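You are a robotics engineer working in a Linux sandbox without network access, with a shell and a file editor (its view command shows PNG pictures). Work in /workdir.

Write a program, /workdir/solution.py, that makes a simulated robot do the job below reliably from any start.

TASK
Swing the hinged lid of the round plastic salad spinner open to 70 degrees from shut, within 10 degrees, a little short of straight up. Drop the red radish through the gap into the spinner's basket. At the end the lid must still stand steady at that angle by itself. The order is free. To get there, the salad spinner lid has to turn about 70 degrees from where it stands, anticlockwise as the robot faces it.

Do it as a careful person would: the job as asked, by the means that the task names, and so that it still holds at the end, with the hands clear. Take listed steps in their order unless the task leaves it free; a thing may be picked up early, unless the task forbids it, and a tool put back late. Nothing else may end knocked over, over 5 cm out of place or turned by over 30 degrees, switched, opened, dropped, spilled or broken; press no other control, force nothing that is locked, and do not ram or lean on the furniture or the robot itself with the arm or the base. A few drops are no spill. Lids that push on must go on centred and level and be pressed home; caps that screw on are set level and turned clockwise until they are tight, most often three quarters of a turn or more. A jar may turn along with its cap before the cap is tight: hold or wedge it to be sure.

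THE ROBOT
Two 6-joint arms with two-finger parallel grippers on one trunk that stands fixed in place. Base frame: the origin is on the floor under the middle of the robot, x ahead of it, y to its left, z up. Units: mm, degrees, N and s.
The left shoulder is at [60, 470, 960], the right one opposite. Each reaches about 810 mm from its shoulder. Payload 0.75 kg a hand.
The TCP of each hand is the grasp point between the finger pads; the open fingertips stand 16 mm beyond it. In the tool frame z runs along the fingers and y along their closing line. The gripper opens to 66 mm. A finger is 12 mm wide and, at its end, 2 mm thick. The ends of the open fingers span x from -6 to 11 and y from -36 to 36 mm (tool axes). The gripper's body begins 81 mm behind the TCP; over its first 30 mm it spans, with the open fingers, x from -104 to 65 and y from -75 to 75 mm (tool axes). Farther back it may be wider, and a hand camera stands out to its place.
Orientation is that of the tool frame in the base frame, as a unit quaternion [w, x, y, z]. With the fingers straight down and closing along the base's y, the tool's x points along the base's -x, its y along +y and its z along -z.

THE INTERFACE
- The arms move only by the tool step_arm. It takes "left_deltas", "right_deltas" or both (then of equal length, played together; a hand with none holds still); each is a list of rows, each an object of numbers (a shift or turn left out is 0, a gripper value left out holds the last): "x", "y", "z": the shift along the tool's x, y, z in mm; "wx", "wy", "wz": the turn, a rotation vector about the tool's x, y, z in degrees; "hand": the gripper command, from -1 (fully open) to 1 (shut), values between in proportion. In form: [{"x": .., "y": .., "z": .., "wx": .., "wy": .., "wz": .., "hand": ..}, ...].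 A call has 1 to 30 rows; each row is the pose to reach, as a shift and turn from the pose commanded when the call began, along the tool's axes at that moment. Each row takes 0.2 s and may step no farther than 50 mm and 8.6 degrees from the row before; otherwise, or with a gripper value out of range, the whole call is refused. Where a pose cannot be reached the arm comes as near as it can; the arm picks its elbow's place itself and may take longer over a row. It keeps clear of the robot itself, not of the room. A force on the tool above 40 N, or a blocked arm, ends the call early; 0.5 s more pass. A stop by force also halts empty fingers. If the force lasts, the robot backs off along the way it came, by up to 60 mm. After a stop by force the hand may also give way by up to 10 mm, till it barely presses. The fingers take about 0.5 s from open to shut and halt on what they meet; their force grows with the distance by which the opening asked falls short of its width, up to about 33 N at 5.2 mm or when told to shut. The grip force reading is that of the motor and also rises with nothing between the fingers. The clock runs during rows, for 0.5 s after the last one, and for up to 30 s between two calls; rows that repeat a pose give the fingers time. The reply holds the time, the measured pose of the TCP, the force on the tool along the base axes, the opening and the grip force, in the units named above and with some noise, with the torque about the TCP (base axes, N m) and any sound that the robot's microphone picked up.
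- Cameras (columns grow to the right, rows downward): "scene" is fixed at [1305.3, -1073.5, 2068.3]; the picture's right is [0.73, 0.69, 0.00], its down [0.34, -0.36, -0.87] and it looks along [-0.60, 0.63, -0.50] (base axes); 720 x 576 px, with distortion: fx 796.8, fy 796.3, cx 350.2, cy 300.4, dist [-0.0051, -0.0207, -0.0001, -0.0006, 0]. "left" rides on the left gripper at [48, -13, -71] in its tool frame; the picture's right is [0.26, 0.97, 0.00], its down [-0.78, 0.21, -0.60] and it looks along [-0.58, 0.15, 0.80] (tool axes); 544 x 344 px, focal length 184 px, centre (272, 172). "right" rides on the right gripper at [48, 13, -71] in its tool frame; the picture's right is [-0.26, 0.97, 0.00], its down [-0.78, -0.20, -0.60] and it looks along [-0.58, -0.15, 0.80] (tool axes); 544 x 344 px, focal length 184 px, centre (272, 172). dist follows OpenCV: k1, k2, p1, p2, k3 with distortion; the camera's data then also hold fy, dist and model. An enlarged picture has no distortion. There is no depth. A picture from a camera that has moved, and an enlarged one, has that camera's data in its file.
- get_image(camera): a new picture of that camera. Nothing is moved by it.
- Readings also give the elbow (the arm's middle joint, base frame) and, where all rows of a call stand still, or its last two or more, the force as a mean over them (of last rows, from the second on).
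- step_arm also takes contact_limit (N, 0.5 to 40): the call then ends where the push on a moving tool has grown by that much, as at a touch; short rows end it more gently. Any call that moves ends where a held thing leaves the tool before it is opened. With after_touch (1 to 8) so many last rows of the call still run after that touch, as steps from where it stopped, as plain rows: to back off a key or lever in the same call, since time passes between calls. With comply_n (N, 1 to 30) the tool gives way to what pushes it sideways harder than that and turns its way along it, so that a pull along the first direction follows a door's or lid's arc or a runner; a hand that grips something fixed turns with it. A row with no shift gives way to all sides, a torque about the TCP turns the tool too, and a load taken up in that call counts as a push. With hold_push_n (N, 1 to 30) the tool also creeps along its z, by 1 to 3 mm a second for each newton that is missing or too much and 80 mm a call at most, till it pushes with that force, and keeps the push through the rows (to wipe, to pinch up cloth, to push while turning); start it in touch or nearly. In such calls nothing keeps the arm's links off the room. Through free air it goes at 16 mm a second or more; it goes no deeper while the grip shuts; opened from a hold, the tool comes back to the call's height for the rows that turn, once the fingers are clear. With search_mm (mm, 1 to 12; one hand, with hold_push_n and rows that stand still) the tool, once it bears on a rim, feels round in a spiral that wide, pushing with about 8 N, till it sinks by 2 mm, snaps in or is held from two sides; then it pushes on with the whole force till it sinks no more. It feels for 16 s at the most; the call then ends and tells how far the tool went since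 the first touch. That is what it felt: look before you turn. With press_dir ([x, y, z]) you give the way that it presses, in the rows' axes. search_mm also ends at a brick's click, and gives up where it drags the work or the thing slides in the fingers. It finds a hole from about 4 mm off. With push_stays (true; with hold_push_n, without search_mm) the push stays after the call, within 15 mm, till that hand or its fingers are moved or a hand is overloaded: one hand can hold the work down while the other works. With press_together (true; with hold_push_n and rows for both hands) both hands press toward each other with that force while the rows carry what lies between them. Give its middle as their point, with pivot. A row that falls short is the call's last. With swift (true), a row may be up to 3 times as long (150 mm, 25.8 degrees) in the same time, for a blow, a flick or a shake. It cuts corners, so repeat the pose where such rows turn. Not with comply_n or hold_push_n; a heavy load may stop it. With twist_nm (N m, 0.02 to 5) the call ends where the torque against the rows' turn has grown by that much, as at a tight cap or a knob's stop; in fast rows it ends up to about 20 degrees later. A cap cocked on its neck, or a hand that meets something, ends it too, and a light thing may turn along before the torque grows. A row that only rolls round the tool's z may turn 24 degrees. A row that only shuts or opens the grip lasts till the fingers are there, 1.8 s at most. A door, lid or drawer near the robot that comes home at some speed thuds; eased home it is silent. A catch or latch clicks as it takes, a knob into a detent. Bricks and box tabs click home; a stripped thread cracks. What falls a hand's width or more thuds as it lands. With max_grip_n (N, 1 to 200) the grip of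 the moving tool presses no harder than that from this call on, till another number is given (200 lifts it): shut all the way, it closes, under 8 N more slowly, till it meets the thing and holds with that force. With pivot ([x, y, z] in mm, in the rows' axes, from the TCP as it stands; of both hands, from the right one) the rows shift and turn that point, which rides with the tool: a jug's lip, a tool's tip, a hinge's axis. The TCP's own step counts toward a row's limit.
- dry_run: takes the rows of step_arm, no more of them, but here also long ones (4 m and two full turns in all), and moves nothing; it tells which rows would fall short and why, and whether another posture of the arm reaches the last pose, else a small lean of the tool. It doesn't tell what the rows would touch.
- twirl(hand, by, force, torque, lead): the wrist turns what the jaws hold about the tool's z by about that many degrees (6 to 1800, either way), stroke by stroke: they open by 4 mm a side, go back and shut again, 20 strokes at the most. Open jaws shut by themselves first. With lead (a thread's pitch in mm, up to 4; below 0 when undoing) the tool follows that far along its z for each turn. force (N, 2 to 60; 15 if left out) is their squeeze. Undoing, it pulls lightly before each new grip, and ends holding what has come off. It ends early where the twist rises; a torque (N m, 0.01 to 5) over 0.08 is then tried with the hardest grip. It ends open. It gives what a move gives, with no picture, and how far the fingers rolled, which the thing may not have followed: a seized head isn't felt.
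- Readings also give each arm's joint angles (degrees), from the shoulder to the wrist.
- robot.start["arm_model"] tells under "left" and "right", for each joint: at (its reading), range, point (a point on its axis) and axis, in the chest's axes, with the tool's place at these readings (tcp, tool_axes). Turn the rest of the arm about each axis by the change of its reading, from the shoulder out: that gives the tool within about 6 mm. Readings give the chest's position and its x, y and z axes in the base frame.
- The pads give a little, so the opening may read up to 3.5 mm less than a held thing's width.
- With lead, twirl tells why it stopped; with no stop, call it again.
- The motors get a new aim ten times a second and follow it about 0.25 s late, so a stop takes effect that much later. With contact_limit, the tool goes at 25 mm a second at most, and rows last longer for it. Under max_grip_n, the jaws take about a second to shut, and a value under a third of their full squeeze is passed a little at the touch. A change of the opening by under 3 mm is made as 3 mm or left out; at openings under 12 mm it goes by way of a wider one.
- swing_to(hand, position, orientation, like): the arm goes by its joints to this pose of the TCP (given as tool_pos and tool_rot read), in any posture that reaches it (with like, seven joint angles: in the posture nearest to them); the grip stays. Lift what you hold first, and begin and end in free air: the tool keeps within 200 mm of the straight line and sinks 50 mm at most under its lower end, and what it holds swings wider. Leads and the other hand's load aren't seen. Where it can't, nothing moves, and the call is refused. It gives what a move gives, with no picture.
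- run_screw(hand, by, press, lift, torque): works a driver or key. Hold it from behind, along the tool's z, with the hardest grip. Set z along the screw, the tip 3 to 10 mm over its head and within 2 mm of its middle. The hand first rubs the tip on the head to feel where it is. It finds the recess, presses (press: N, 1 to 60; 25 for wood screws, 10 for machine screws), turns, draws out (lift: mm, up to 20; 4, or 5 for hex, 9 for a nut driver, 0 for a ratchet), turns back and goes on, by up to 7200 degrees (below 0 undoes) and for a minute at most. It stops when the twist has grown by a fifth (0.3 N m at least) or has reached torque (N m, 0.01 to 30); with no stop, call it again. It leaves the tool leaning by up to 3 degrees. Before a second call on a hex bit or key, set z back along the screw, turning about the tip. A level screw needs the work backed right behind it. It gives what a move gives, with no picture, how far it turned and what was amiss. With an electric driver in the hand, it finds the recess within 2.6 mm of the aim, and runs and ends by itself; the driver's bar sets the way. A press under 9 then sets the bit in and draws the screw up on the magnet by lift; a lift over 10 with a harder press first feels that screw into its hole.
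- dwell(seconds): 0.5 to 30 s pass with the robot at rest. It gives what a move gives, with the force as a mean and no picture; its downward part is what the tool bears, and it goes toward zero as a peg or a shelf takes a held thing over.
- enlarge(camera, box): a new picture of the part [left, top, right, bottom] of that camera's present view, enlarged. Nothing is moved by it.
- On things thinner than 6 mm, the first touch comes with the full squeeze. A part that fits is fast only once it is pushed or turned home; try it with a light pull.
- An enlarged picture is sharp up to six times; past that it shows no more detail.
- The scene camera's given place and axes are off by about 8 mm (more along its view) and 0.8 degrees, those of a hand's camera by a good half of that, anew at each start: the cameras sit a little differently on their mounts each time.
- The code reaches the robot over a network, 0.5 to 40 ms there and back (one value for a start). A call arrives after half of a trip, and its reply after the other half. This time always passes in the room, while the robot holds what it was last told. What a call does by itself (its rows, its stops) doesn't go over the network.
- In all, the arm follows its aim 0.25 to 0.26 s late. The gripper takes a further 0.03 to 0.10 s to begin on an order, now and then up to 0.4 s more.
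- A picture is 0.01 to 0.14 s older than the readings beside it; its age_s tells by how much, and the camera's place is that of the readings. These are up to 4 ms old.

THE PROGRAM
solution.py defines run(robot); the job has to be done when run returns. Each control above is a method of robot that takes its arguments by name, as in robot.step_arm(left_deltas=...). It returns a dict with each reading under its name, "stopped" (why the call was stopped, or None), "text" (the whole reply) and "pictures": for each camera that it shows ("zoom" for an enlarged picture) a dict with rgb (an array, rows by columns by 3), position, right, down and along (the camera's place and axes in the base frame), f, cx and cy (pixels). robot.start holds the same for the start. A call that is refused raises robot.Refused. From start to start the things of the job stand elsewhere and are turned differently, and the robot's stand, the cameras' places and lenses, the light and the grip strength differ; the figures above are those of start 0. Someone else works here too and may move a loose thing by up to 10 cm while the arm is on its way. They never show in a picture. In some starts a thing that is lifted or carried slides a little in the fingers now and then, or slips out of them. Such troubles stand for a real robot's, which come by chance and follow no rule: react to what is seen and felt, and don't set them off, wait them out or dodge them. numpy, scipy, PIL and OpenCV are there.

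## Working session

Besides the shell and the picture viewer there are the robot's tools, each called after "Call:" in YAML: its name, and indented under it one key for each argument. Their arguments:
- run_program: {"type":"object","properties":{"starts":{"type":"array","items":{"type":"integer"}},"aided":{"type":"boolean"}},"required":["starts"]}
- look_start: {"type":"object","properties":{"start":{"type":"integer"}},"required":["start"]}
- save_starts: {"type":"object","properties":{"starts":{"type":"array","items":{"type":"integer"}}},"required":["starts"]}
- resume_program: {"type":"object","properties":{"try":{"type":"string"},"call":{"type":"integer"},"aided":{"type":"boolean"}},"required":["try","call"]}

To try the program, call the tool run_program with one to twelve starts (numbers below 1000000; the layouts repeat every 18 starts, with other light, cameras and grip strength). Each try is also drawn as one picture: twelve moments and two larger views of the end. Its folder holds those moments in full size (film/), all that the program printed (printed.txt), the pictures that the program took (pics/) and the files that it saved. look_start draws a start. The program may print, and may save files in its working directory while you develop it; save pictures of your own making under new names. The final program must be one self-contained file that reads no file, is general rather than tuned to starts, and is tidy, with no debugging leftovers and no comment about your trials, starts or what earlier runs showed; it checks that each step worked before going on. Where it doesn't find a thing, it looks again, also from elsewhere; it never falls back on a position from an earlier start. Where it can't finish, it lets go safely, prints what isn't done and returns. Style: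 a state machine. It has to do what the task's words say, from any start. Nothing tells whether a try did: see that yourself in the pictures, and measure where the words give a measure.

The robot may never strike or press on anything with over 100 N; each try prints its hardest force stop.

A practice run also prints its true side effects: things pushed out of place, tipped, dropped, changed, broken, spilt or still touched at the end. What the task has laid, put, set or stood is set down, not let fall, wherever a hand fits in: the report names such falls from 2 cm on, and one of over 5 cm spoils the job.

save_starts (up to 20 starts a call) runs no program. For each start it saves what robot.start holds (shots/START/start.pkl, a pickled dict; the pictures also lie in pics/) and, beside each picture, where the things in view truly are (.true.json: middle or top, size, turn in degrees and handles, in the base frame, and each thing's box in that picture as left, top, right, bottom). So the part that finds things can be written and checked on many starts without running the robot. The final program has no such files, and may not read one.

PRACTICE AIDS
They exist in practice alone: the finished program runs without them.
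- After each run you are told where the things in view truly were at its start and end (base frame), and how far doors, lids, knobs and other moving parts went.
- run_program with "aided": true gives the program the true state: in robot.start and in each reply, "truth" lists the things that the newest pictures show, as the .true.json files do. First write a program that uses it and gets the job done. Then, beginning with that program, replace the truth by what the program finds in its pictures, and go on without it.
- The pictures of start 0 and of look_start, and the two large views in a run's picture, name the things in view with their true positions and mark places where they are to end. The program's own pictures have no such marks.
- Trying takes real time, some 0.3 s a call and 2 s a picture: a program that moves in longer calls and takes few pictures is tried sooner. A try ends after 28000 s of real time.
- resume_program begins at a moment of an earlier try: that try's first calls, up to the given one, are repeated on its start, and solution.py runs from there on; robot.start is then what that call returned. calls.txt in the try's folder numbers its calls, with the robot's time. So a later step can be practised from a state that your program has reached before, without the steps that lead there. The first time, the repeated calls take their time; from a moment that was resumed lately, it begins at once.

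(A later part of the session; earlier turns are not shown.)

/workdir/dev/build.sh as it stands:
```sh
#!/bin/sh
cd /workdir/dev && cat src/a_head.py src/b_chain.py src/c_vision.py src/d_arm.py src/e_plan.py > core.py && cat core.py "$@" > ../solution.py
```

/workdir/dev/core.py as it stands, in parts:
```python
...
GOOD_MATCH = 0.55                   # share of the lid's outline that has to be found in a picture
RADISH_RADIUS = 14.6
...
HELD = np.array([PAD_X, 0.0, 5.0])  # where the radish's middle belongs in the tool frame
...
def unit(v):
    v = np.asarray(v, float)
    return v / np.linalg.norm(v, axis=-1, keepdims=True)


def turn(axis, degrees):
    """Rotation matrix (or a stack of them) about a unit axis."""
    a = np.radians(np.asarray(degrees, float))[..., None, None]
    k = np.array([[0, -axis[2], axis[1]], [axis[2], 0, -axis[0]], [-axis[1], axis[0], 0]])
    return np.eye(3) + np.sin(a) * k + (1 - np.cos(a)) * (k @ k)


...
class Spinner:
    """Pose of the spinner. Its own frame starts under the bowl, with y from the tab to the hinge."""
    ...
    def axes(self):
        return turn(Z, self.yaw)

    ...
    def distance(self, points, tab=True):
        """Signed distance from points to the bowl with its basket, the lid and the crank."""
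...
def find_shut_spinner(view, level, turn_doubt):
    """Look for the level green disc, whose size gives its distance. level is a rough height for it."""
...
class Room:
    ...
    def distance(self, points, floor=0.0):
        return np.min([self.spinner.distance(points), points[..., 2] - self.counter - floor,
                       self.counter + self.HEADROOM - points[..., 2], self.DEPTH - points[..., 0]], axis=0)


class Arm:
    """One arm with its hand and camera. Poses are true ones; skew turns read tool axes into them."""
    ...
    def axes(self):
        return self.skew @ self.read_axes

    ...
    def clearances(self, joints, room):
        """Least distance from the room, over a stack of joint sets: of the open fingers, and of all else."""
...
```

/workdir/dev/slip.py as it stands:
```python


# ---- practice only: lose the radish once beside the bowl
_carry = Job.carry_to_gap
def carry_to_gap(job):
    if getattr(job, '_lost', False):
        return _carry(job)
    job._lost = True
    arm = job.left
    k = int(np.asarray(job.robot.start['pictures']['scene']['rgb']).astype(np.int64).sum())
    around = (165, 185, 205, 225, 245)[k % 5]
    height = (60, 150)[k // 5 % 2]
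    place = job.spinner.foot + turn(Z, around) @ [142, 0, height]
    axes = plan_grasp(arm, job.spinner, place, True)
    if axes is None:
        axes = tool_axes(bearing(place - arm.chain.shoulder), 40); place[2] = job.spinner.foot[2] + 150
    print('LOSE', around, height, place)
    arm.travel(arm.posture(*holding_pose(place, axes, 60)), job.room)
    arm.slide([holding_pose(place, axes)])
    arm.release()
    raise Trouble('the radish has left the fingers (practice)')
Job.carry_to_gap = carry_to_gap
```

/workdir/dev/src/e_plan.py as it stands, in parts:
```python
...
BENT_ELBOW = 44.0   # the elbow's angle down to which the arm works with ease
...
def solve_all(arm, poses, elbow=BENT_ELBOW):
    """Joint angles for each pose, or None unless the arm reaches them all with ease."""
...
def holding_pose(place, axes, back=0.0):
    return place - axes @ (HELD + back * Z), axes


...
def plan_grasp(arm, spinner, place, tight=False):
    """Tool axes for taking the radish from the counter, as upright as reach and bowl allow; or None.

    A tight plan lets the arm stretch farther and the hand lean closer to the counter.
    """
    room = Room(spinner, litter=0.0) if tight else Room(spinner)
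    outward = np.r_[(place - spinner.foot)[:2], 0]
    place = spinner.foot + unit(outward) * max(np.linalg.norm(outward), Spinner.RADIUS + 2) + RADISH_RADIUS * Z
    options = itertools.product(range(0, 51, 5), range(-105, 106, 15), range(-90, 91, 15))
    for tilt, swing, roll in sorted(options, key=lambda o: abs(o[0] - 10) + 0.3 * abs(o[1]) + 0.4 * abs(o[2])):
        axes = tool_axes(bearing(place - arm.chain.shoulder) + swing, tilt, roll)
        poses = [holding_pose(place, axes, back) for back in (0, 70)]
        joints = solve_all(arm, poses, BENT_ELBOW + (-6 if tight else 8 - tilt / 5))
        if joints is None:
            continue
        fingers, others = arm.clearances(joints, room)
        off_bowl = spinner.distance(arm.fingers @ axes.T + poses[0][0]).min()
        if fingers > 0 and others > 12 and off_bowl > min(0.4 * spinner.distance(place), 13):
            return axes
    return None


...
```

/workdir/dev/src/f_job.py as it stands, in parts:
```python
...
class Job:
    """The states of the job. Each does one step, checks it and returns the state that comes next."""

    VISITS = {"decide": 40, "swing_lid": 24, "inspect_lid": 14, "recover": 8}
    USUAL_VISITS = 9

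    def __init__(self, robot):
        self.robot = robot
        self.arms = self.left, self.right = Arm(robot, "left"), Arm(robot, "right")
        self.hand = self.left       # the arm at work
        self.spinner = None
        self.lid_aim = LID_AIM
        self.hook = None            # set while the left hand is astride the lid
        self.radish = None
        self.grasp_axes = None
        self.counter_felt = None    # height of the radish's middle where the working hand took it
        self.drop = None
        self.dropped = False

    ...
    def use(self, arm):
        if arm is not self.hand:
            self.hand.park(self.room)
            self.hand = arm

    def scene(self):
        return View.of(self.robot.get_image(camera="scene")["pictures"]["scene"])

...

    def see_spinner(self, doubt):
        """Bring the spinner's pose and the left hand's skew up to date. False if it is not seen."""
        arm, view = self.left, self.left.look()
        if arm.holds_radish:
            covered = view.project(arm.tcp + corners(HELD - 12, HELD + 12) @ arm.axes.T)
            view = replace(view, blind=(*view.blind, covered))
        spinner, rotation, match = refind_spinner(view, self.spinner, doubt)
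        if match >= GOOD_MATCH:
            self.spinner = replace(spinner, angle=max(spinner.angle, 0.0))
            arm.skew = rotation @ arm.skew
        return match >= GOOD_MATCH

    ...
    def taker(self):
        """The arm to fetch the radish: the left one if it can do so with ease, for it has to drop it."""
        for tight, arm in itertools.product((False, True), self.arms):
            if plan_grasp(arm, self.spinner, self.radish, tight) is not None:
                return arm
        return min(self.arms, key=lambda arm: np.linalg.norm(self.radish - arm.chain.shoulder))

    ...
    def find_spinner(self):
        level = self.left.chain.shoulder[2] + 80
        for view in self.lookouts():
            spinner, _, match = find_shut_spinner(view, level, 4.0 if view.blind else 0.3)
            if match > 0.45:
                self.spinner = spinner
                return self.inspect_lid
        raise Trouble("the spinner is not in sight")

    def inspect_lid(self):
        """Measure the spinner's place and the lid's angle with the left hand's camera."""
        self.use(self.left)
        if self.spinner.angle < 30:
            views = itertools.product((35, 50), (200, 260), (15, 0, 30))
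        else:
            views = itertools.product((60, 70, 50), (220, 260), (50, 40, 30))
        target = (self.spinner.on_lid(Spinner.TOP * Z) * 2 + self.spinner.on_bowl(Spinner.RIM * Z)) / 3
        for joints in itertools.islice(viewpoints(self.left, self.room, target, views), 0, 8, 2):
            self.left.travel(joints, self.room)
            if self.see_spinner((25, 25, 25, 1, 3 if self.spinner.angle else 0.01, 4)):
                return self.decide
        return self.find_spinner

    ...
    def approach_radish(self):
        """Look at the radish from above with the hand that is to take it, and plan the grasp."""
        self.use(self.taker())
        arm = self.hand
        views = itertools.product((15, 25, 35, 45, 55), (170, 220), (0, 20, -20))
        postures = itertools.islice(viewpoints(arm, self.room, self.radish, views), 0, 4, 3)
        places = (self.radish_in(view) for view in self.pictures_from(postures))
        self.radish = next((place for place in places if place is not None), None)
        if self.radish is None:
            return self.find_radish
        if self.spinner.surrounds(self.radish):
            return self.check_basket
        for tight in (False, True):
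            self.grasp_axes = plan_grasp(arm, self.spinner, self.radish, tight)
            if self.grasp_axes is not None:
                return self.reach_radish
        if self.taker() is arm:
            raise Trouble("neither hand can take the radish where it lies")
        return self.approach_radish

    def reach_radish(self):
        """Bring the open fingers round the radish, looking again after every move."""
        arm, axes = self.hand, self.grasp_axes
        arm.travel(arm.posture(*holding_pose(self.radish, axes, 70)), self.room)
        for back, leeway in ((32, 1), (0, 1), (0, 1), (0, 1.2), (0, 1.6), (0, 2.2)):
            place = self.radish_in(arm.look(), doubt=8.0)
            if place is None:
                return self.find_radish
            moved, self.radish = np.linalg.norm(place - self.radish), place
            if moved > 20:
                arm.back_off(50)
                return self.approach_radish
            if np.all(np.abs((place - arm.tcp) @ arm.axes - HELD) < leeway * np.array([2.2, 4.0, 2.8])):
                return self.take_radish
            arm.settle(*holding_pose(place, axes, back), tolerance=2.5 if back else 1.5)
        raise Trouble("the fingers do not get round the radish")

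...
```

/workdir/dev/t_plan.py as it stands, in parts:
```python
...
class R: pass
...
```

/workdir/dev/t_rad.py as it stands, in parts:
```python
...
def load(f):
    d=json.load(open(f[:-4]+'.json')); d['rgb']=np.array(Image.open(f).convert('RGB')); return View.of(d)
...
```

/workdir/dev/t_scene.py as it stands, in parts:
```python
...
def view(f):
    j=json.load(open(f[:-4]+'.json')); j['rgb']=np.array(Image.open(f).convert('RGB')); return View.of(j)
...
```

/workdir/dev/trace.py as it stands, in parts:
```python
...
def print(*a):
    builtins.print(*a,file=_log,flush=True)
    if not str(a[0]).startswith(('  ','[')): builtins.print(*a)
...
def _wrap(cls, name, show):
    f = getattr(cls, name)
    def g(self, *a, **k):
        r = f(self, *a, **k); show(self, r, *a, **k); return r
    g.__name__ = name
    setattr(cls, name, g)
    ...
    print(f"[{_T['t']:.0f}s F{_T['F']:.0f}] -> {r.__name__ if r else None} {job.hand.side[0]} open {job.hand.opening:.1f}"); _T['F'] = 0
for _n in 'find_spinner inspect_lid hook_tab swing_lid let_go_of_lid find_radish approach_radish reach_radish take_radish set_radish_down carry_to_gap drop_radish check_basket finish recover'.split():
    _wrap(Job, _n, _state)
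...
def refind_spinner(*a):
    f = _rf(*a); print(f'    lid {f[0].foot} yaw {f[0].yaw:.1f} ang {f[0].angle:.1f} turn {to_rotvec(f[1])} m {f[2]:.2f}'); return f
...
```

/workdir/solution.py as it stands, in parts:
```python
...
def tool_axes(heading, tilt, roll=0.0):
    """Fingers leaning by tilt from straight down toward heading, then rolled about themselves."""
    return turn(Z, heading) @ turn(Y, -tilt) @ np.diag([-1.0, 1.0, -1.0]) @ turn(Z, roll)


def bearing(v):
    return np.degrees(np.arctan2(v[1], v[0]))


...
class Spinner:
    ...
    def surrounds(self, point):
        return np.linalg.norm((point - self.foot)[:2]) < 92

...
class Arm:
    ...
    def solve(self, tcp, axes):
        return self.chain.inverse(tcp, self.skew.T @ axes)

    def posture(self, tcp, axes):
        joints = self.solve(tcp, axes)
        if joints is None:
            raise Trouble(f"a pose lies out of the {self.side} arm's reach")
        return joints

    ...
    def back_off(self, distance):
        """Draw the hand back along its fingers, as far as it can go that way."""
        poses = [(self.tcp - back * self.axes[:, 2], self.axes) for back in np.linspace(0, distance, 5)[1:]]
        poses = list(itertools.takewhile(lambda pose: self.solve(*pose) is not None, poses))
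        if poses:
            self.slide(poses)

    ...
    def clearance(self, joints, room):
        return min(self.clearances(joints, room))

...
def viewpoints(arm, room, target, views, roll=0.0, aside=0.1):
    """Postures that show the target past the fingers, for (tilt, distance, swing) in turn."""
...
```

```bash
cd /workdir/dev; cat t_cover.py; python3 - <<'EOF'
def sub(p, pairs):
    s=open(p).read()
    for a,b in pairs:
        assert s.count(a)==1,(p,a,s.count(a))
        s=s.replace(a,b)
    open(p,'w').write(s)
sub('src/f_job.py',[
('''        self.spinner = None
        self.lid_aim''','''        self.spinner = None
        self.from_afar = None       # the shut spinner as the fixed camera places it
        self.lid_aim'''),
('''    def see_spinner(self, doubt):
''','''    def gauge_lid(self):
        """Take the lid's angle and the spinner's turn from the fixed camera. False if it does not show them."""
        if self.from_afar is None:
            return False
        guess = replace(self.from_afar, yaw=self.spinner.yaw, angle=self.spinner.angle)
        seen, _, match = refind_spinner(self.scene(), guess, (4, 4, 0.5, 3, 10, 0.01))
        if match < GOOD_MATCH + 0.1:
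            return False
        self.spinner = replace(self.spinner, yaw=seen.yaw, angle=max(seen.angle, 0.0))
        return True

    def see_spinner(self, doubt):
'''),
('''            spinner, _, match = find_shut_spinner(view, level, 4.0 if view.blind else 0.3)
            if match > 0.45:
                self.spinner = spinner
''','''            spinner, _, match = find_shut_spinner(view, level, 4.0 if view.blind else 0.01)
            if match > 0.45:
                self.spinner, self.from_afar = spinner, None if view.blind else spinner
'''),
('''        """Measure the spinner's place and the lid's angle with the left hand's camera."""
''','''        """Measure the lid's angle and the spinner's place, with the fixed camera and the left hand's."""
'''),
('''            if self.see_spinner((25, 25, 25, 1, 3 if self.spinner.angle else 0.01, 4)):
''','''            if self.see_spinner((25, 25, 25, 1, 1 if self.gauge_lid() else 3, 4)):
'''),
('''            if np.all(np.abs((place - arm.tcp) @ arm.axes - HELD) < leeway * np.array([2.2, 4.0, 2.8])):
''','''            if np.linalg.norm(((place - arm.tcp) @ arm.axes - HELD) / [2.2, 4.5, 3.0]) < leeway:
'''),
])
sub('src/e_plan.py',[
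('''    outward = np.r_[(place - spinner.foot)[:2], 0]
    place = spinner.foot + unit(outward) * max(np.linalg.norm(outward), Spinner.RADIUS + 2) + RADISH_RADIUS * Z
    options = itertools.product(range(0, 51, 5), range(-105, 106, 15), range(-90, 91, 15))
''','''    outward = np.r_[(place - spinner.foot)[:2], 0]
    clear = spinner.foot + unit(outward) * max(np.linalg.norm(outward), Spinner.RADIUS + 2) + RADISH_RADIUS * Z
    options = itertools.product(range(0, 61, 5), range(-105, 106, 15), range(-90, 91, 15))
'''),
('''        poses = [holding_pose(place, axes, back) for back in (0, 70)]
        joints = solve_all(arm, poses, BENT_ELBOW + (-6 if tight else 8 - tilt / 5))
        if joints is None:
            continue
        fingers, others = arm.clearances(joints, room)
        off_bowl = spinner.distance(arm.fingers @ axes.T + poses[0][0]).min()
        if fingers > 0 and others > 12 and off_bowl > min(0.4 * spinner.distance(place), 13):
''','''        poses = [holding_pose(clear, axes), holding_pose(clear, axes, 70), holding_pose(place, axes)]
        joints = solve_all(arm, poses, BENT_ELBOW + (-4 if tight else 8 - tilt / 5))
        if joints is None:
            continue
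        fingers, others = arm.clearances(joints[:2], room)
        off_bowl = spinner.distance(arm.fingers @ axes.T + poses[0][0]).min()
        if fingers > 0 and others > 12 and off_bowl > min(0.4 * spinner.distance(clear), 13):
'''),
])
EOF
./build.sh src/f_job.py trace.py
cat > t_cover2.py <<'EOF'
from t_plan import *
from multiprocessing import Pool
r=R(); r.start=pickle.load(open('/workdir/shots/0/start.pkl','rb')); L,Rr=Arm(r,'left'),Arm(r,'right')
def one(a):
    c,rad,b=a
    sp=Spinner(np.array([*c,910.]),0,73); p=sp.foot+turn(Z,b)@[rad,0,14]
    for tight in (False,True):
        for arm in (L,Rr):
            g=plan_grasp(arm,sp,p,tight)
            if g is not None:
                t=np.degrees(np.arccos(-g[2,2])); return f"{arm.side[0].upper() if not tight else arm.side[0]}{t:02.0f}"
    return ' - '
bs=list(range(150,331,10))
print(' '*15,*bs)
P=Pool(2)
for c in ((530,200),(530,150),(580,150),(530,100),(580,200)):
    for rad in (113,140):
        print(c,rad,'',*P.map(one,[(c,rad,b) for b in bs]),flush=True)
EOF
timeout 570 python3 t_cover2.py
```

```text
from t_plan import *
r=R(); r.start=pickle.load(open('/workdir/shots/0/start.pkl','rb')); L=Arm(r,'left'); Rr=Arm(r,'right')
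c=eval(__import__('sys').argv[1])
sp=Spinner(np.array([*c,910.]),0,73); out=[f'{c} around 135..315 by 15']
for rad in (115,135,160,200):
    row=''
    for a in range(135,316,15):
        p=sp.foot+turn(Z,a)@[rad,0,14.6]
        row+=' '+next((n for n,arm,t in (('L',L,0),('R',Rr,0),('l',L,1),('r',Rr,1)) if plan_grasp(arm,sp,p,t) is not None),'.')
    out.append(f'{rad} {row}')
print('\n'.join(out))
                150 160 170 180 190 200 210 220 230 240 250 260 270 280 290 300 310 320 330
(530, 200) 113   -  L35 L35 L35 L35 L35 L35 L35 r45 r45 r45  -   -   -   -   -   -   -   - 
(530, 200) 140  l40 L25 L25 L25 L25 L25 L25 L25 L30 L30 r35 r40 r45  -   -   -   -   -   - 
(530, 150) 113   -  L35 L35 L35 L35 L35 L35 R35 R35 R35 R35 r40  -   -   -   -   -   -   - 
(530, 150) 140  l40 L25 L25 L25 L25 L25 L25 L25 R25 R25 R30 R35 R35 r45  -   -   -   -   - 
(580, 150) 113   -  L35 L35 L35 L35 L35 L35 r40 r40 r40 r45  -   -   -   -   -   -   -   - 
(580, 150) 140  l40 L25 L25 L25 L25 L25 L25 L30 R35 R35 R35 r40 r50  -   -   -   -   -   - 
(530, 100) 113   -  L35 L35 L35 L35 L35 R35 R35 R35 R35 R35 R35 r40  -   -   -   -   -   - 
(530, 100) 140  l40 L25 L25 L25 L25 L25 L30 L35 R25 R25 R25 R25 R30 R35  -   -   -   -   - 
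(580, 200) 113   -  L35 L35 L35 L35 L35 L35 L35  -   -   -   -   -   -   -   -   -   -   - 
(580, 200) 140  l40 L25 L25 L25 L25 L25 L25 L25 L30 r45 r45  -   -   -   -   -   -   -   - 
```

```bash
cd /workdir/dev; python3 - <<'EOF'
def sub(p, pairs):
    s=open(p).read()
    for a,b in pairs:
        assert s.count(a)==1,(p,a,s.count(a))
        s=s.replace(a,b)
    open(p,'w').write(s)
sub('src/f_job.py',[
('''        """Look at the radish from above with the hand that is to take it, and plan the grasp."""
        self.use(self.taker())
        arm = self.hand
''','''        """Look at the radish from above with the hand that is to take it."""
        self.use(self.taker())
'''),
('viewpoints(arm, self.room, self.radish, views), 0, 4, 3)','viewpoints(self.hand, self.room, self.radish, views), 0, 4, 3)'),
('''        if self.radish is None:
            return self.find_radish
        if self.spinner.surrounds(self.radish):
            return self.check_basket
        for tight in (False, True):
            self.grasp_axes = plan_grasp(arm, self.spinner, self.radish, tight)
            if self.grasp_axes is not None:
                return self.reach_radish
        if self.taker() is arm:
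''','''        return self.find_radish if self.radish is None else self.choose_grasp

    def choose_grasp(self):
        if self.spinner.surrounds(self.radish):
            return self.check_basket
        for tight in (False, True):
            self.grasp_axes = plan_grasp(self.hand, self.spinner, self.radish, tight)
            if self.grasp_axes is not None:
                return self.reach_radish
        if self.taker() is self.hand:
'''),
('''            if moved > 20:
                arm.back_off(50)
                return self.approach_radish
''','''            if moved > 20 or arm.solve(*holding_pose(place, axes)) is None:
                arm.back_off(50 - min(last_back, 50))
                return self.choose_grasp
'''.replace("50 - min(last_back, 50)","50")),
('''    VISITS = {"decide": 40, "swing_lid": 24, "inspect_lid": 14, "recover": 8}
    USUAL_VISITS = 9
''','''    VISITS = {"decide": 40, "swing_lid": 24, "inspect_lid": 16, "recover": 8}
    USUAL_VISITS = 12
'''),
])
sub('trace.py',[("approach_radish reach_radish","approach_radish choose_grasp reach_radish")])
open('trace.py','a').write('''_wrap(Job, 'gauge_lid', lambda j, r: print('    gauge', r, round(j.spinner.angle, 1), round(j.spinner.yaw, 1)))
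''')
sub('slip.py',[('''    around = (165, 185, 205, 225, 245)[k % 5]
    height = (60, 150)[k // 5 % 2]
    place = job.spinner.foot + turn(Z, around) @ [142, 0, height]
    axes = plan_grasp(arm, job.spinner, place, True)
    if axes is None:
        axes = tool_axes(bearing(place - arm.chain.shoulder), 40); place[2] = job.spinner.foot[2] + 150
''','''    height = 55
    for around in (225, 215, 205, 195, 185, 175)[(0, 0, 2, 4)[k % 4]:]:
        place = job.spinner.foot + turn(Z, around) @ [138, 0, height]
        axes = plan_grasp(arm, job.spinner, place, True)
        if axes is not None and arm.clearance(arm.posture(*holding_pose(place, axes)), job.room) > 8:
            break
''')])
EOF
./build.sh src/f_job.py trace.py slip.py; python3 -c "import ast;ast.parse(open('/workdir/solution.py').read())"
```

```text
(no output)
```

Call:
run_program:
  starts: [80,77,86,87,94]
  aided: true

```text
start 80: the program ran to its end; ended at 152 s after 79 calls; force stops 0; side effects: none; picture: runs/017_start80/film.png
truly, at the start (base frame, mm): salad spinner lid middle [530.0, 200.0, 1039.0], turned to -0.0 degrees (shut 0.0, open 100.0); radish middle [414.0, 47.0, 924.0], turned -14.0 degrees; walnut middle [488.0, 450.0, 925.0], turned -90.0 degrees; salad spinner crank middle [579.0, 200.0, 1082.0], turned to 0.0 degrees (shut 0.0, open 360.0); salad spinner middle [530.0, 211.0, 970.0], turned 0.0 degrees; spinner basket middle [530.0, 200.0, 953.0], turned to 0.0 degrees (shut 0.0, open 360.0)
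truly, at the end (base frame, mm): salad spinner lid middle [530.0, 295.0, 1159.0], turned to 73.6 degrees (shut 0.0, open 100.0); radish middle [540.0, 199.0, 937.0], turned 82.0 degrees; spinner basket top [529.0, 201.0, 924.0], turned -1.0 degrees; walnut middle [488.0, 450.0, 925.0], turned -90.0 degrees; salad spinner middle [529.0, 212.0, 970.0], turned -1.0 degrees; spinner basket middle [529.0, 201.0, 953.0], turned to 0.1 degrees (shut 0.0, open 360.0)
truly, parts that move: salad spinner lid turns from 0 (shut) to 100 (open) degrees: -0 at the start, -0 to 73.6 on the way, 73.6 at the end; salad spinner crank turns from 0 (shut) to 360 (open) degrees: 0 at the start, -57.5 to 0 on the way, -57.5 at the end; spinner basket turns from 0 (shut) to 360 (open) degrees: 0 at the start, 0 to 0.1 on the way, 0.1 at the end; peninsula outer top drawer slides from 0 (shut) to 420 (open) mm: 0 at the start, 0 to 0 on the way, 0 at the end; spinner basket turns from 0 (shut) to 360 (open) degrees: 0 at the start, 0 to 0 on the way, 0 at the end; peninsula inner top drawer slides from 0 (shut) to 420 (open) mm: 0 at the start, 0 to 0 on the way, 0 at the end; dining lamp switch turns from 0 (shut) to 12 (open) degrees: 12 at the start, 12 to 12 on the way, 12 at the end; spinner basket turns from 0 (shut) to 360 (open) degrees: 0.1 at the start, 0.1 to 0.1 on the way, 0.1 at the end
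LOSE 215 55 [420.8 120.5 968.2]
carry_to_gap: the radish has left the fingers (practice)
Done: the lid stands at 74 degrees and the radish lies in the basket.

start 77: the program ran to its end; ended at 148 s after 79 calls; force stops 0; side effects: none; picture: runs/017_start77/film.png
truly, at the start (base frame, mm): salad spinner lid middle [580.0, 150.0, 1039.0], turned to -0.0 degrees (shut 0.0, open 100.0); radish middle [346.0, -64.0, 924.0], turned -71.0 degrees; walnut middle [450.0, 472.0, 925.0], turned -90.0 degrees
truly, at the end (base frame, mm): salad spinner lid middle [580.0, 242.0, 1159.0], turned to 72.8 degrees (shut 0.0, open 100.0); radish middle [613.0, 153.0, 937.0], turned 9.0 degrees; spinner basket top [580.0, 150.0, 924.0], turned 0.0 degrees; walnut middle [450.0, 472.0, 925.0], turned -90.0 degrees; salad spinner crank middle [607.0, 295.0, 1131.0], turned to -57.4 degrees (shut 0.0, open 360.0)
truly, parts that move: salad spinner lid turns from 0 (shut) to 100 (open) degrees: -0 at the start, -0 to 72.8 on the way, 72.8 at the end; salad spinner crank turns from 0 (shut) to 360 (open) degrees: 0 at the start, -57.4 to 0 on the way, -57.4 at the end; spinner basket turns from 0 (shut) to 360 (open) degrees: 0 at the start, 0 to 0 on the way, -0 at the end; peninsula outer top drawer slides from 0 (shut) to 420 (open) mm: 0 at the start, 0 to 0 on the way, 0 at the end; dining lamp switch turns from 0 (shut) to 12 (open) degrees: 12 at the start, 12 to 12 on the way, 12 at the end; spinner basket turns from 0 (shut) to 360 (open) degrees: -0 at the start, -0 to -0 on the way, -0 at the end; peninsula outer second drawer slides from 0 (shut) to 420 (open) mm: 0 at the start, 0 to 0 on the way, 0 at the end
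LOSE 185 55 [439.8 130.7 970.2]
carry_to_gap: the radish has left the fingers (practice)
Done: the lid stands at 73 degrees and the radish lies in the basket.

start 86: the program ran to its end; ended at 197 s after 111 calls; force stops 0; side effects: none; picture: runs/017_start86/film.png
truly, at the start (base frame, mm): salad spinner lid middle [530.0, 150.0, 1039.0], turned to -0.0 degrees (shut 0.0, open 100.0); radish middle [394.0, -85.0, 924.0], turned -2.0 degrees; spinner basket top [530.0, 150.0, 924.0], turned 0.0 degrees; walnut middle [400.0, 367.0, 925.0], turned -90.0 degrees; salad spinner crank middle [579.0, 150.0, 1082.0], turned to 0.0 degrees (shut 0.0, open 360.0); salad spinner middle [530.0, 161.0, 970.0], turned 0.0 degrees; spinner basket middle [530.0, 150.0, 953.0], turned to 0.0 degrees (shut 0.0, open 360.0)
truly, at the end (base frame, mm): salad spinner lid middle [530.0, 247.0, 1159.0], turned to 73.8 degrees (shut 0.0, open 100.0); radish middle [559.0, 150.0, 937.0], turned 155.0 degrees; walnut middle [400.0, 367.0, 925.0], turned -90.0 degrees; salad spinner crank middle [558.0, 299.0, 1131.0], turned to -57.7 degrees (shut 0.0, open 360.0); salad spinner middle [528.0, 164.0, 970.0], turned -1.0 degrees; spinner basket middle [528.0, 153.0, 953.0], turned to 0.1 degrees (shut 0.0, open 360.0)
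truly, parts that move: salad spinner lid turns from 0 (shut) to 100 (open) degrees: -0 at the start, -0 to 73.8 on the way, 73.8 at the end; salad spinner crank turns from 0 (shut) to 360 (open) degrees: 0 at the start, -57.7 to 0 on the way, -57.7 at the end; spinner basket turns from 0 (shut) to 360 (open) degrees: 0 at the start, 0 to 0 on the way, 0 at the end; spinner basket turns from 0 (shut) to 360 (open) degrees: 0 at the start, 0 to 0.2 on the way, 0.1 at the end; peninsula outer top drawer slides from 0 (shut) to 420 (open) mm: 0 at the start, 0 to 0 on the way, 0 at the end; dining lamp switch turns from 0 (shut) to 12 (open) degrees: 12 at the start, 12 to 12 on the way, 12 at the end; spinner basket turns from 0 (shut) to 360 (open) degrees: 0.2 at the start, 0.2 to 0.2 on the way, 0.2 at the end; spinner basket turns from 0 (shut) to 360 (open) degrees: 0.2 at the start, 0.1 to 0.2 on the way, 0.1 at the end
LOSE 185 55 [394.6 144.9 959.8]
carry_to_gap: the radish has left the fingers (practice)
Done: the lid stands at 74 degrees and the radish lies in the basket.

start 87: the program ran to its end; ended at 119 s after 56 calls; force stops 0; side effects: none; picture: runs/017_start87/film.png
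truly, at the start (base frame, mm): salad spinner lid middle [580.0, 200.0, 1039.0], turned to -0.0 degrees (shut 0.0, open 100.0); radish middle [359.0, 116.0, 924.0], turned -83.0 degrees; spinner basket top [580.0, 200.0, 924.0], turned 0.0 degrees; walnut middle [368.0, 450.0, 925.0], turned -90.0 degrees; salad spinner crank middle [629.0, 200.0, 1082.0], turned to 0.0 degrees (shut 0.0, open 360.0); salad spinner middle [580.0, 211.0, 970.0], turned 0.0 degrees; spinner basket middle [580.0, 200.0, 953.0], turned to 0.0 degrees (shut 0.0, open 360.0)
truly, at the end (base frame, mm): salad spinner lid middle [581.0, 294.0, 1159.0], turned to 73.2 degrees (shut 0.0, open 100.0); radish middle [616.0, 193.0, 937.0], turned -15.0 degrees; spinner basket top [580.0, 201.0, 924.0], turned 0.0 degrees; salad spinner crank middle [607.0, 347.0, 1131.0], turned to -58.5 degrees (shut 0.0, open 360.0); salad spinner middle [580.0, 213.0, 970.0], turned -1.0 degrees; spinner basket middle [580.0, 201.0, 953.0], turned to -0.5 degrees (shut 0.0, open 360.0)
truly, parts that move: salad spinner lid turns from 0 (shut) to 100 (open) degrees: -0 at the start, -0 to 73.3 on the way, 73.2 at the end; salad spinner crank turns from 0 (shut) to 360 (open) degrees: 0 at the start, -58.5 to 0 on the way, -58.5 at the end; spinner basket turns from 0 (shut) to 360 (open) degrees: 0 at the start, 0 to 0 on the way, 0 at the end; peninsula outer top drawer slides from 0 (shut) to 420 (open) mm: 0 at the start, 0 to 0 on the way, 0 at the end; dining lamp switch turns from 0 (shut) to 12 (open) degrees: 12 at the start, 12 to 12 on the way, 12 at the end; spinner basket turns from 0 (shut) to 360 (open) degrees: -0.3 at the start, -0.5 to -0.2 on the way, -0.5 at the end; spinner basket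 turns from 0 (shut) to 360 (open) degrees: -0.5 at the start, -0.5 to -0.5 on the way, -0.5 at the end; peninsula inner top drawer slides from 0 (shut) to 420 (open) mm: 0 at the start, 0 to 0 on the way, 0 at the end
LOSE 225 55 [483.1 100.  963.6]
carry_to_gap: a pose lies out of the left arm's reach
Done: the lid stands at 73 degrees and the radish lies in the basket.

start 94: the program ran to its end; ended at 260 s after 102 calls; force stops 0; side effects: none; picture: runs/017_start94/film.png
truly, at the start (base frame, mm): salad spinner lid middle [580.0, 200.0, 1039.0], turned to -0.0 degrees (shut 0.0, open 100.0); radish middle [459.0, -8.0, 924.0], turned -109.0 degrees; walnut middle [481.0, 450.0, 925.0], turned -90.0 degrees; salad spinner crank middle [629.0, 200.0, 1082.0], turned to 0.0 degrees (shut 0.0, open 360.0); salad spinner middle [580.0, 211.0, 970.0], turned 0.0 degrees; spinner basket middle [580.0, 200.0, 953.0], turned to 0.0 degrees (shut 0.0, open 360.0)
truly, at the end (base frame, mm): salad spinner lid middle [580.0, 297.0, 1160.0], turned to 74.3 degrees (shut 0.0, open 100.0); radish middle [639.0, -1.0, 923.0], turned -61.0 degrees; spinner basket top [579.0, 201.0, 924.0], turned -1.0 degrees; walnut middle [481.0, 450.0, 925.0], turned -90.0 degrees; salad spinner middle [579.0, 213.0, 970.0], turned -1.0 degrees; spinner basket middle [579.0, 201.0, 953.0], turned to 0.1 degrees (shut 0.0, open 360.0)
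truly, parts that move: salad spinner lid turns from 0 (shut) to 100 (open) degrees: -0 at the start, -0 to 74.3 on the way, 74.3 at the end; salad spinner crank turns from 0 (shut) to 360 (open) degrees: 0 at the start, -57.7 to 0 on the way, -57.7 at the end; spinner basket turns from 0 (shut) to 360 (open) degrees: 0 at the start, 0 to 0.1 on the way, 0.1 at the end; peninsula outer top drawer slides from 0 (shut) to 420 (open) mm: 0 at the start, 0 to 0 on the way, 0 at the end; spinner basket turns from 0 (shut) to 360 (open) degrees: 0 at the start, 0 to 0 on the way, 0 at the end; dining lamp switch turns from 0 (shut) to 12 (open) degrees: 12 at the start, 12 to 12 on the way, 12 at the end; spinner basket turns from 0 (shut) to 360 (open) degrees: 0.1 at the start, 0.1 to 0.1 on the way, 0.1 at the end; peninsula outer second drawer slides from 0 (shut) to 420 (open) mm: 0 at the start, 0 to 0 on the way, 0 at the end
LOSE 225 55 [485.7 109.1 964. ]
carry_to_gap: the radish has left the fingers (practice)
choose_grasp: neither hand can take the radish where it lies
choose_grasp: neither hand can take the radish where it lies
choose_grasp: neither hand can take the radish where it lies
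choose_grasp: neither hand can take the radish where it lies
choose_grasp: neither hand can take the radish where it lies
Not done: the radish was not seen in the basket.
```

```bash
cd /workdir/runs; sed -n '/^LOSE/,$p' 017_start94/trace.txt | sed -e 's/array//g' | cut -c1-130 | head -42; for s in 80 77 86; do echo == $s; sed -n '/^LOSE/,/carry_to_gap l\|drop \[/p' 017_start$s/trace.txt | grep -v mount | sed -e 's/array//g;s/, (\[[^]]*\]), [0-9]*)//' | cut -c1-110; done
```

```text
LOSE 225 55 [485.7 109.1 964. ]
carry_to_gap: the radish has left the fingers (practice)
[85s F14] -> inspect_lid l open 66.0
    lid [574.8 214.  882.2] yaw -0.2 ang 74.4 turn [-0. -0.  0.] m 0.80
    gauge True 74.4 -0.2
    lid [585.1 206.6 912.7] yaw -0.2 ang 74.7 turn [ 0.4 -0.7 -0.2] m 0.78
[88s F25] -> decide l open 66.0
    rad [655.9 -28.2 928.6]  [1323]
[88s F0] -> approach_radish l open 66.0
    rad [637.2   6.  935.8] (([-30.9,  39. , 161.8]), ([ 4. , -0.6, -5.1]), 252) [244]
[99s F31] -> choose_grasp r open 66.0
[99s F0] -> approach_radish r open 66.0
    rad [630.3   5.1 933.3] (([-21.3,  -5.5, 214.4]), ([4.7, 4.7, 0.5]), 294) [284]
[113s F16] -> choose_grasp l open 66.0
choose_grasp: neither hand can take the radish where it lies
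[113s F0] -> inspect_lid l open 66.0
    lid [574.7 213.8 882.2] yaw -0.2 ang 74.5 turn [-0. -0.  0.] m 0.81
    gauge True 74.5 -0.2
    lid [585.4 206.1 912.2] yaw -0.2 ang 74.7 turn [ 0.1  0.  -0.2] m 0.80
[119s F27] -> decide l open 66.0
    rad [655.7 -27.7 928. ]  [1323]
[119s F0] -> approach_radish l open 66.0
    rad [634.3   2.7 939. ] (([-27.7,  38. , 157.2]), ([ 4.5, -1.1, -5.3]), 247) [237]
[131s F30] -> choose_grasp r open 66.0
[131s F0] -> approach_radish r open 66.0
    rad [634.8   1.4 931. ] (([-24.2,  -2.4, 220.2]), ([4. , 4.9, 1.2]), 300) [294]
[144s F21] -> choose_grasp l open 66.0
choose_grasp: neither hand can take the radish where it lies
[144s F0] -> inspect_lid l open 66.0
    lid [574.7 213.8 882.2] yaw -0.3 ang 74.5 turn [-0. -0.  0.] m 0.79
    gauge True 74.5 -0.3
    lid [583.  206.3 908.3] yaw -0.3 ang 74.6 turn [-0.3  0.3  0.3] m 0.81
[149s F11] -> decide l open 66.0
    rad [653.9 -24.9 924.6]  [1321]
[149s F0] -> approach_radish l open 66.0
    rad [636.3   4.4 937. ] (([-32. ,  36.3, 157.6]), ([ 4.2, -0.8, -5.3]), 248) [237]
[161s F30] -> choose_grasp r open 66.0
[161s F0] -> approach_radish r open 66.0
    rad [636.6   0.8 928.2] (([-22.6,  -3.6, 223.3]), ([4.7, 4.9, 0.7]), 303) [295]
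[174s F16] -> choose_grasp l open 66.0
choose_grasp: neither hand can take the radish where it lies
[174s F0] -> inspect_lid l open 66.0
== 80
LOSE 215 55 [420.8 120.5 968.2]
carry_to_gap: the radish has left the fingers (practice)
[89s F26] -> inspect_lid l open 65.9
    lid [531.2 214.2 891.5] yaw -0.6 ang 73.5 turn [-0.  0. -0.] m 0.82
    gauge True 73.5 -0.6
    lid [533.4 198.8 911.6] yaw -0.6 ang 73.8 turn [ 0.1  0.1 -0. ] m 0.77
[92s F22] -> decide l open 65.9
    rad [438.5 125.3 927.1]  [1222]
[92s F0] -> approach_radish l open 65.9
    rad [436.8 124.  934.9] (([-17.9,  -2.5, 160.5]) [229]
[98s F6] -> choose_grasp l open 65.9
[98s F0] -> reach_radish l open 65.9
    rad [436.2 128.  923.7] (([ 5.1,  3.4, 83.5]) [160]
    rad [438.4 132.1 921.2] (([ 1.6,  2.3, 41.6]) [120]
    rad [437.5 133.7 921.8] (([3.7, 2.2, 5.3]) [86]
[111s F20] -> take_radish l open 65.3
    held [2.5 0.2 5. ]
[116s F18] -> decide l open 27.5
    drop [ 5.1  4.1 38.1] 128
== 77
LOSE 185 55 [439.8 130.7 970.2]
carry_to_gap: the radish has left the fingers (practice)
[90s F18] -> inspect_lid l open 65.4
    lid [591.  165.7 922. ] yaw 0.0 ang 72.8 turn [-0. -0. -0.] m 0.90
    gauge True 72.8 0.0
    lid [577.6 142.9 916.2] yaw 0.0 ang 72.8 turn [ 0.1  0.1 -0. ] m 0.79
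[93s F21] -> decide l open 65.4
    rad [463.3 154.7 941.7]  [1053, 1142]
[93s F0] -> approach_radish l open 65.4
    rad [453.5 132.3 937.5] (([-18.5, -24.2, 220.9]) [284]
[98s F21] -> choose_grasp l open 65.4
[98s F0] -> reach_radish l open 65.4
    rad [443.6 125.9 934.9] (([12.4, -8. , 71. ]) [144]
    rad [444.3 125.8 930.8] (([ 3.9, -1.7, 39.1]) [118]
    rad [447.4 126.9 926.8] (([ 2. , -0.3,  9.8]) [92]
    rad [447.5 127.3 926.7] (([2.7, 1.1, 5.5]) [88]
[108s F7] -> take_radish l open 65.7
    held [2.5 0.1 7.6]
[113s F10] -> decide l open 27.7
    drop [28.9  1.5 38.3] 139
== 86
LOSE 185 55 [394.6 144.9 959.8]
carry_to_gap: the radish has left the fingers (practice)
[135s F19] -> inspect_lid l open 66.1
    lid [539.6 146.5 908.6] yaw -1.8 ang 74.1 turn [-0. -0. -0.] m 0.93
    gauge True 74.1 -1.8
    lid [532.4 156.3 903.7] yaw -1.8 ang 74.0 turn [-0.1  0.2 -0.1] m 0.78
[138s F22] -> decide l open 66.1
    rad None  []
    rad [408.6 145.6 928.3] (([ 14.8, -66.7, 372.4]) [428]
[142s F19] -> approach_radish l open 66.1
    rad [400.3 152.  929.4] (([-17.1,  -1. , 209. ]) [272]
[146s F6] -> choose_grasp l open 66.1
[146s F0] -> reach_radish l open 66.1
    rad [398.8 159.  924.4] (([ 5.9,  4.7, 75.1]) [156]
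    rad [400.  160.1 922.4] (([ 1.1,  0.4, 37.7]) [126]
    rad [401.  161.2 921.7] (([4. , 1.6, 6.7]) [98]
[157s F19] -> take_radish l open 66.1
    held [ 2.5 -0.1  5.5]
[162s F20] -> decide l open 27.7
    drop [14.   1.9 41.3] 129
```

View /workdir/runs/017_start94/film.png

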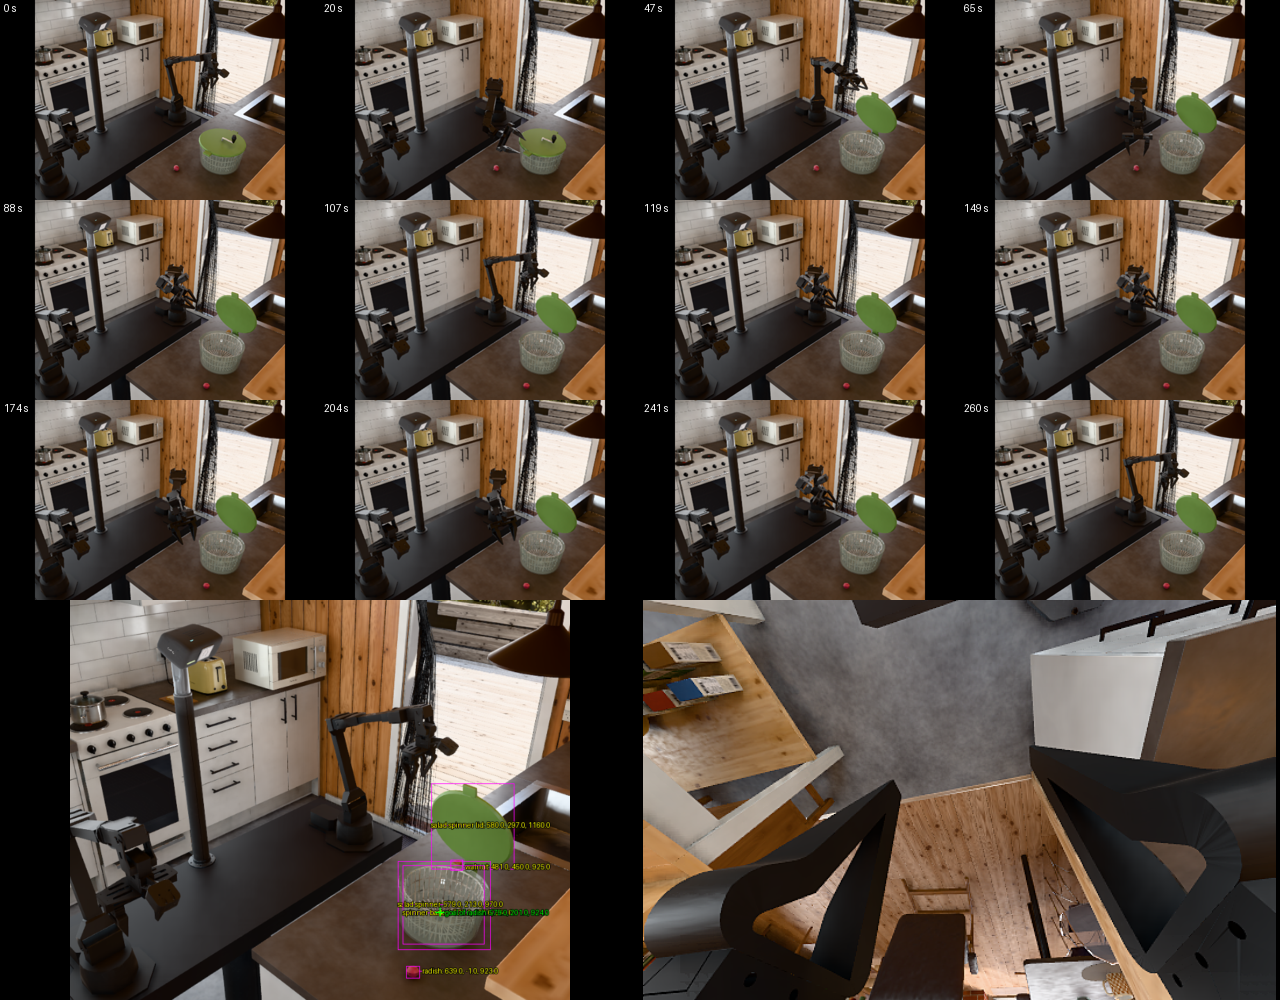

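```bash
cd /workdir/dev; cat > t_cover3.py <<'EOF'
from t_plan import *
from multiprocessing import Pool
r=R(); r.start=pickle.load(open('/workdir/shots/0/start.pkl','rb')); L,Rr=Arm(r,'left'),Arm(r,'right')
def one(a):
    c,p=a
    sp=Spinner(np.array([*c,910.]),0,73)
    if np.linalg.norm(p[:2]-c)<132: return 'o'
    for tight in (False,True):
        for arm in (L,Rr):
            if plan_grasp(arm,sp,p,tight) is not None: return arm.side[0].upper() if not tight else arm.side[0]
    return '-'
P=Pool(2)
for s in range(18):
    t=json.load(open(f'/workdir/shots/{s}/pics/000_scene.true.json'))['things']
    rad=[np.array(x['centre']) for x in t if x['name']=='radish'][0]; c=[np.array(x['centre']) for x in t if x['name']=='salad spinner lid'][0][:2]
    print(s,c,rad[:2],''.join(P.map(one,[(c,rad+turn(Z,b)@[100,0,0]) for b in range(0,360,30)])),flush=True)
EOF
timeout 570 python3 t_cover3.py
```

```text
0 [530. 200.] [343. -13.] LLLLLLLLLLLL
1 [530. 150.] [ 289. -164.] RLLLLLLRRRRR
2 [530. 150.] [517. -34.] r-oooLLLRRRR
3 [530. 200.] [431. -87.] RRLLLLLLRRRR
4 [580. 200.] [459.  -8.] lrrLLLLLLRRR
5 [580. 150.] [346. -64.] LLLLLLLLLRRR
6 [530. 150.] [ 309. -171.] RRLLLLLRRRRR
7 [530. 200.] [ 409. -158.] RRLLLLLRRRRR
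8 [530. 200.] [414.  47.] roooLLLLLLLL
9 [530. 150.] [363. -33.] RLLLLLLLLLRL
10 [530. 100.] [ 414. -149.] RRRLLLLRRRRR
11 [530. 150.] [ 347. -225.] RRRLLLRRRRRR
12 [530. 200.] [456. -22.] RrrLLLLLLRRR
13 [530. 150.] [370.  41.] oooLLLLLLLLR
14 [530. 150.] [394. -85.] RRLLLLLLRRRR
15 [580. 200.] [359. 116.] LLLLLLLLLLLL
16 [530. 100.] [ 461. -188.] RRRRLRRRRRRR
17 [530. 150.] [340.  62.] ooLLLLLLLLLL
```

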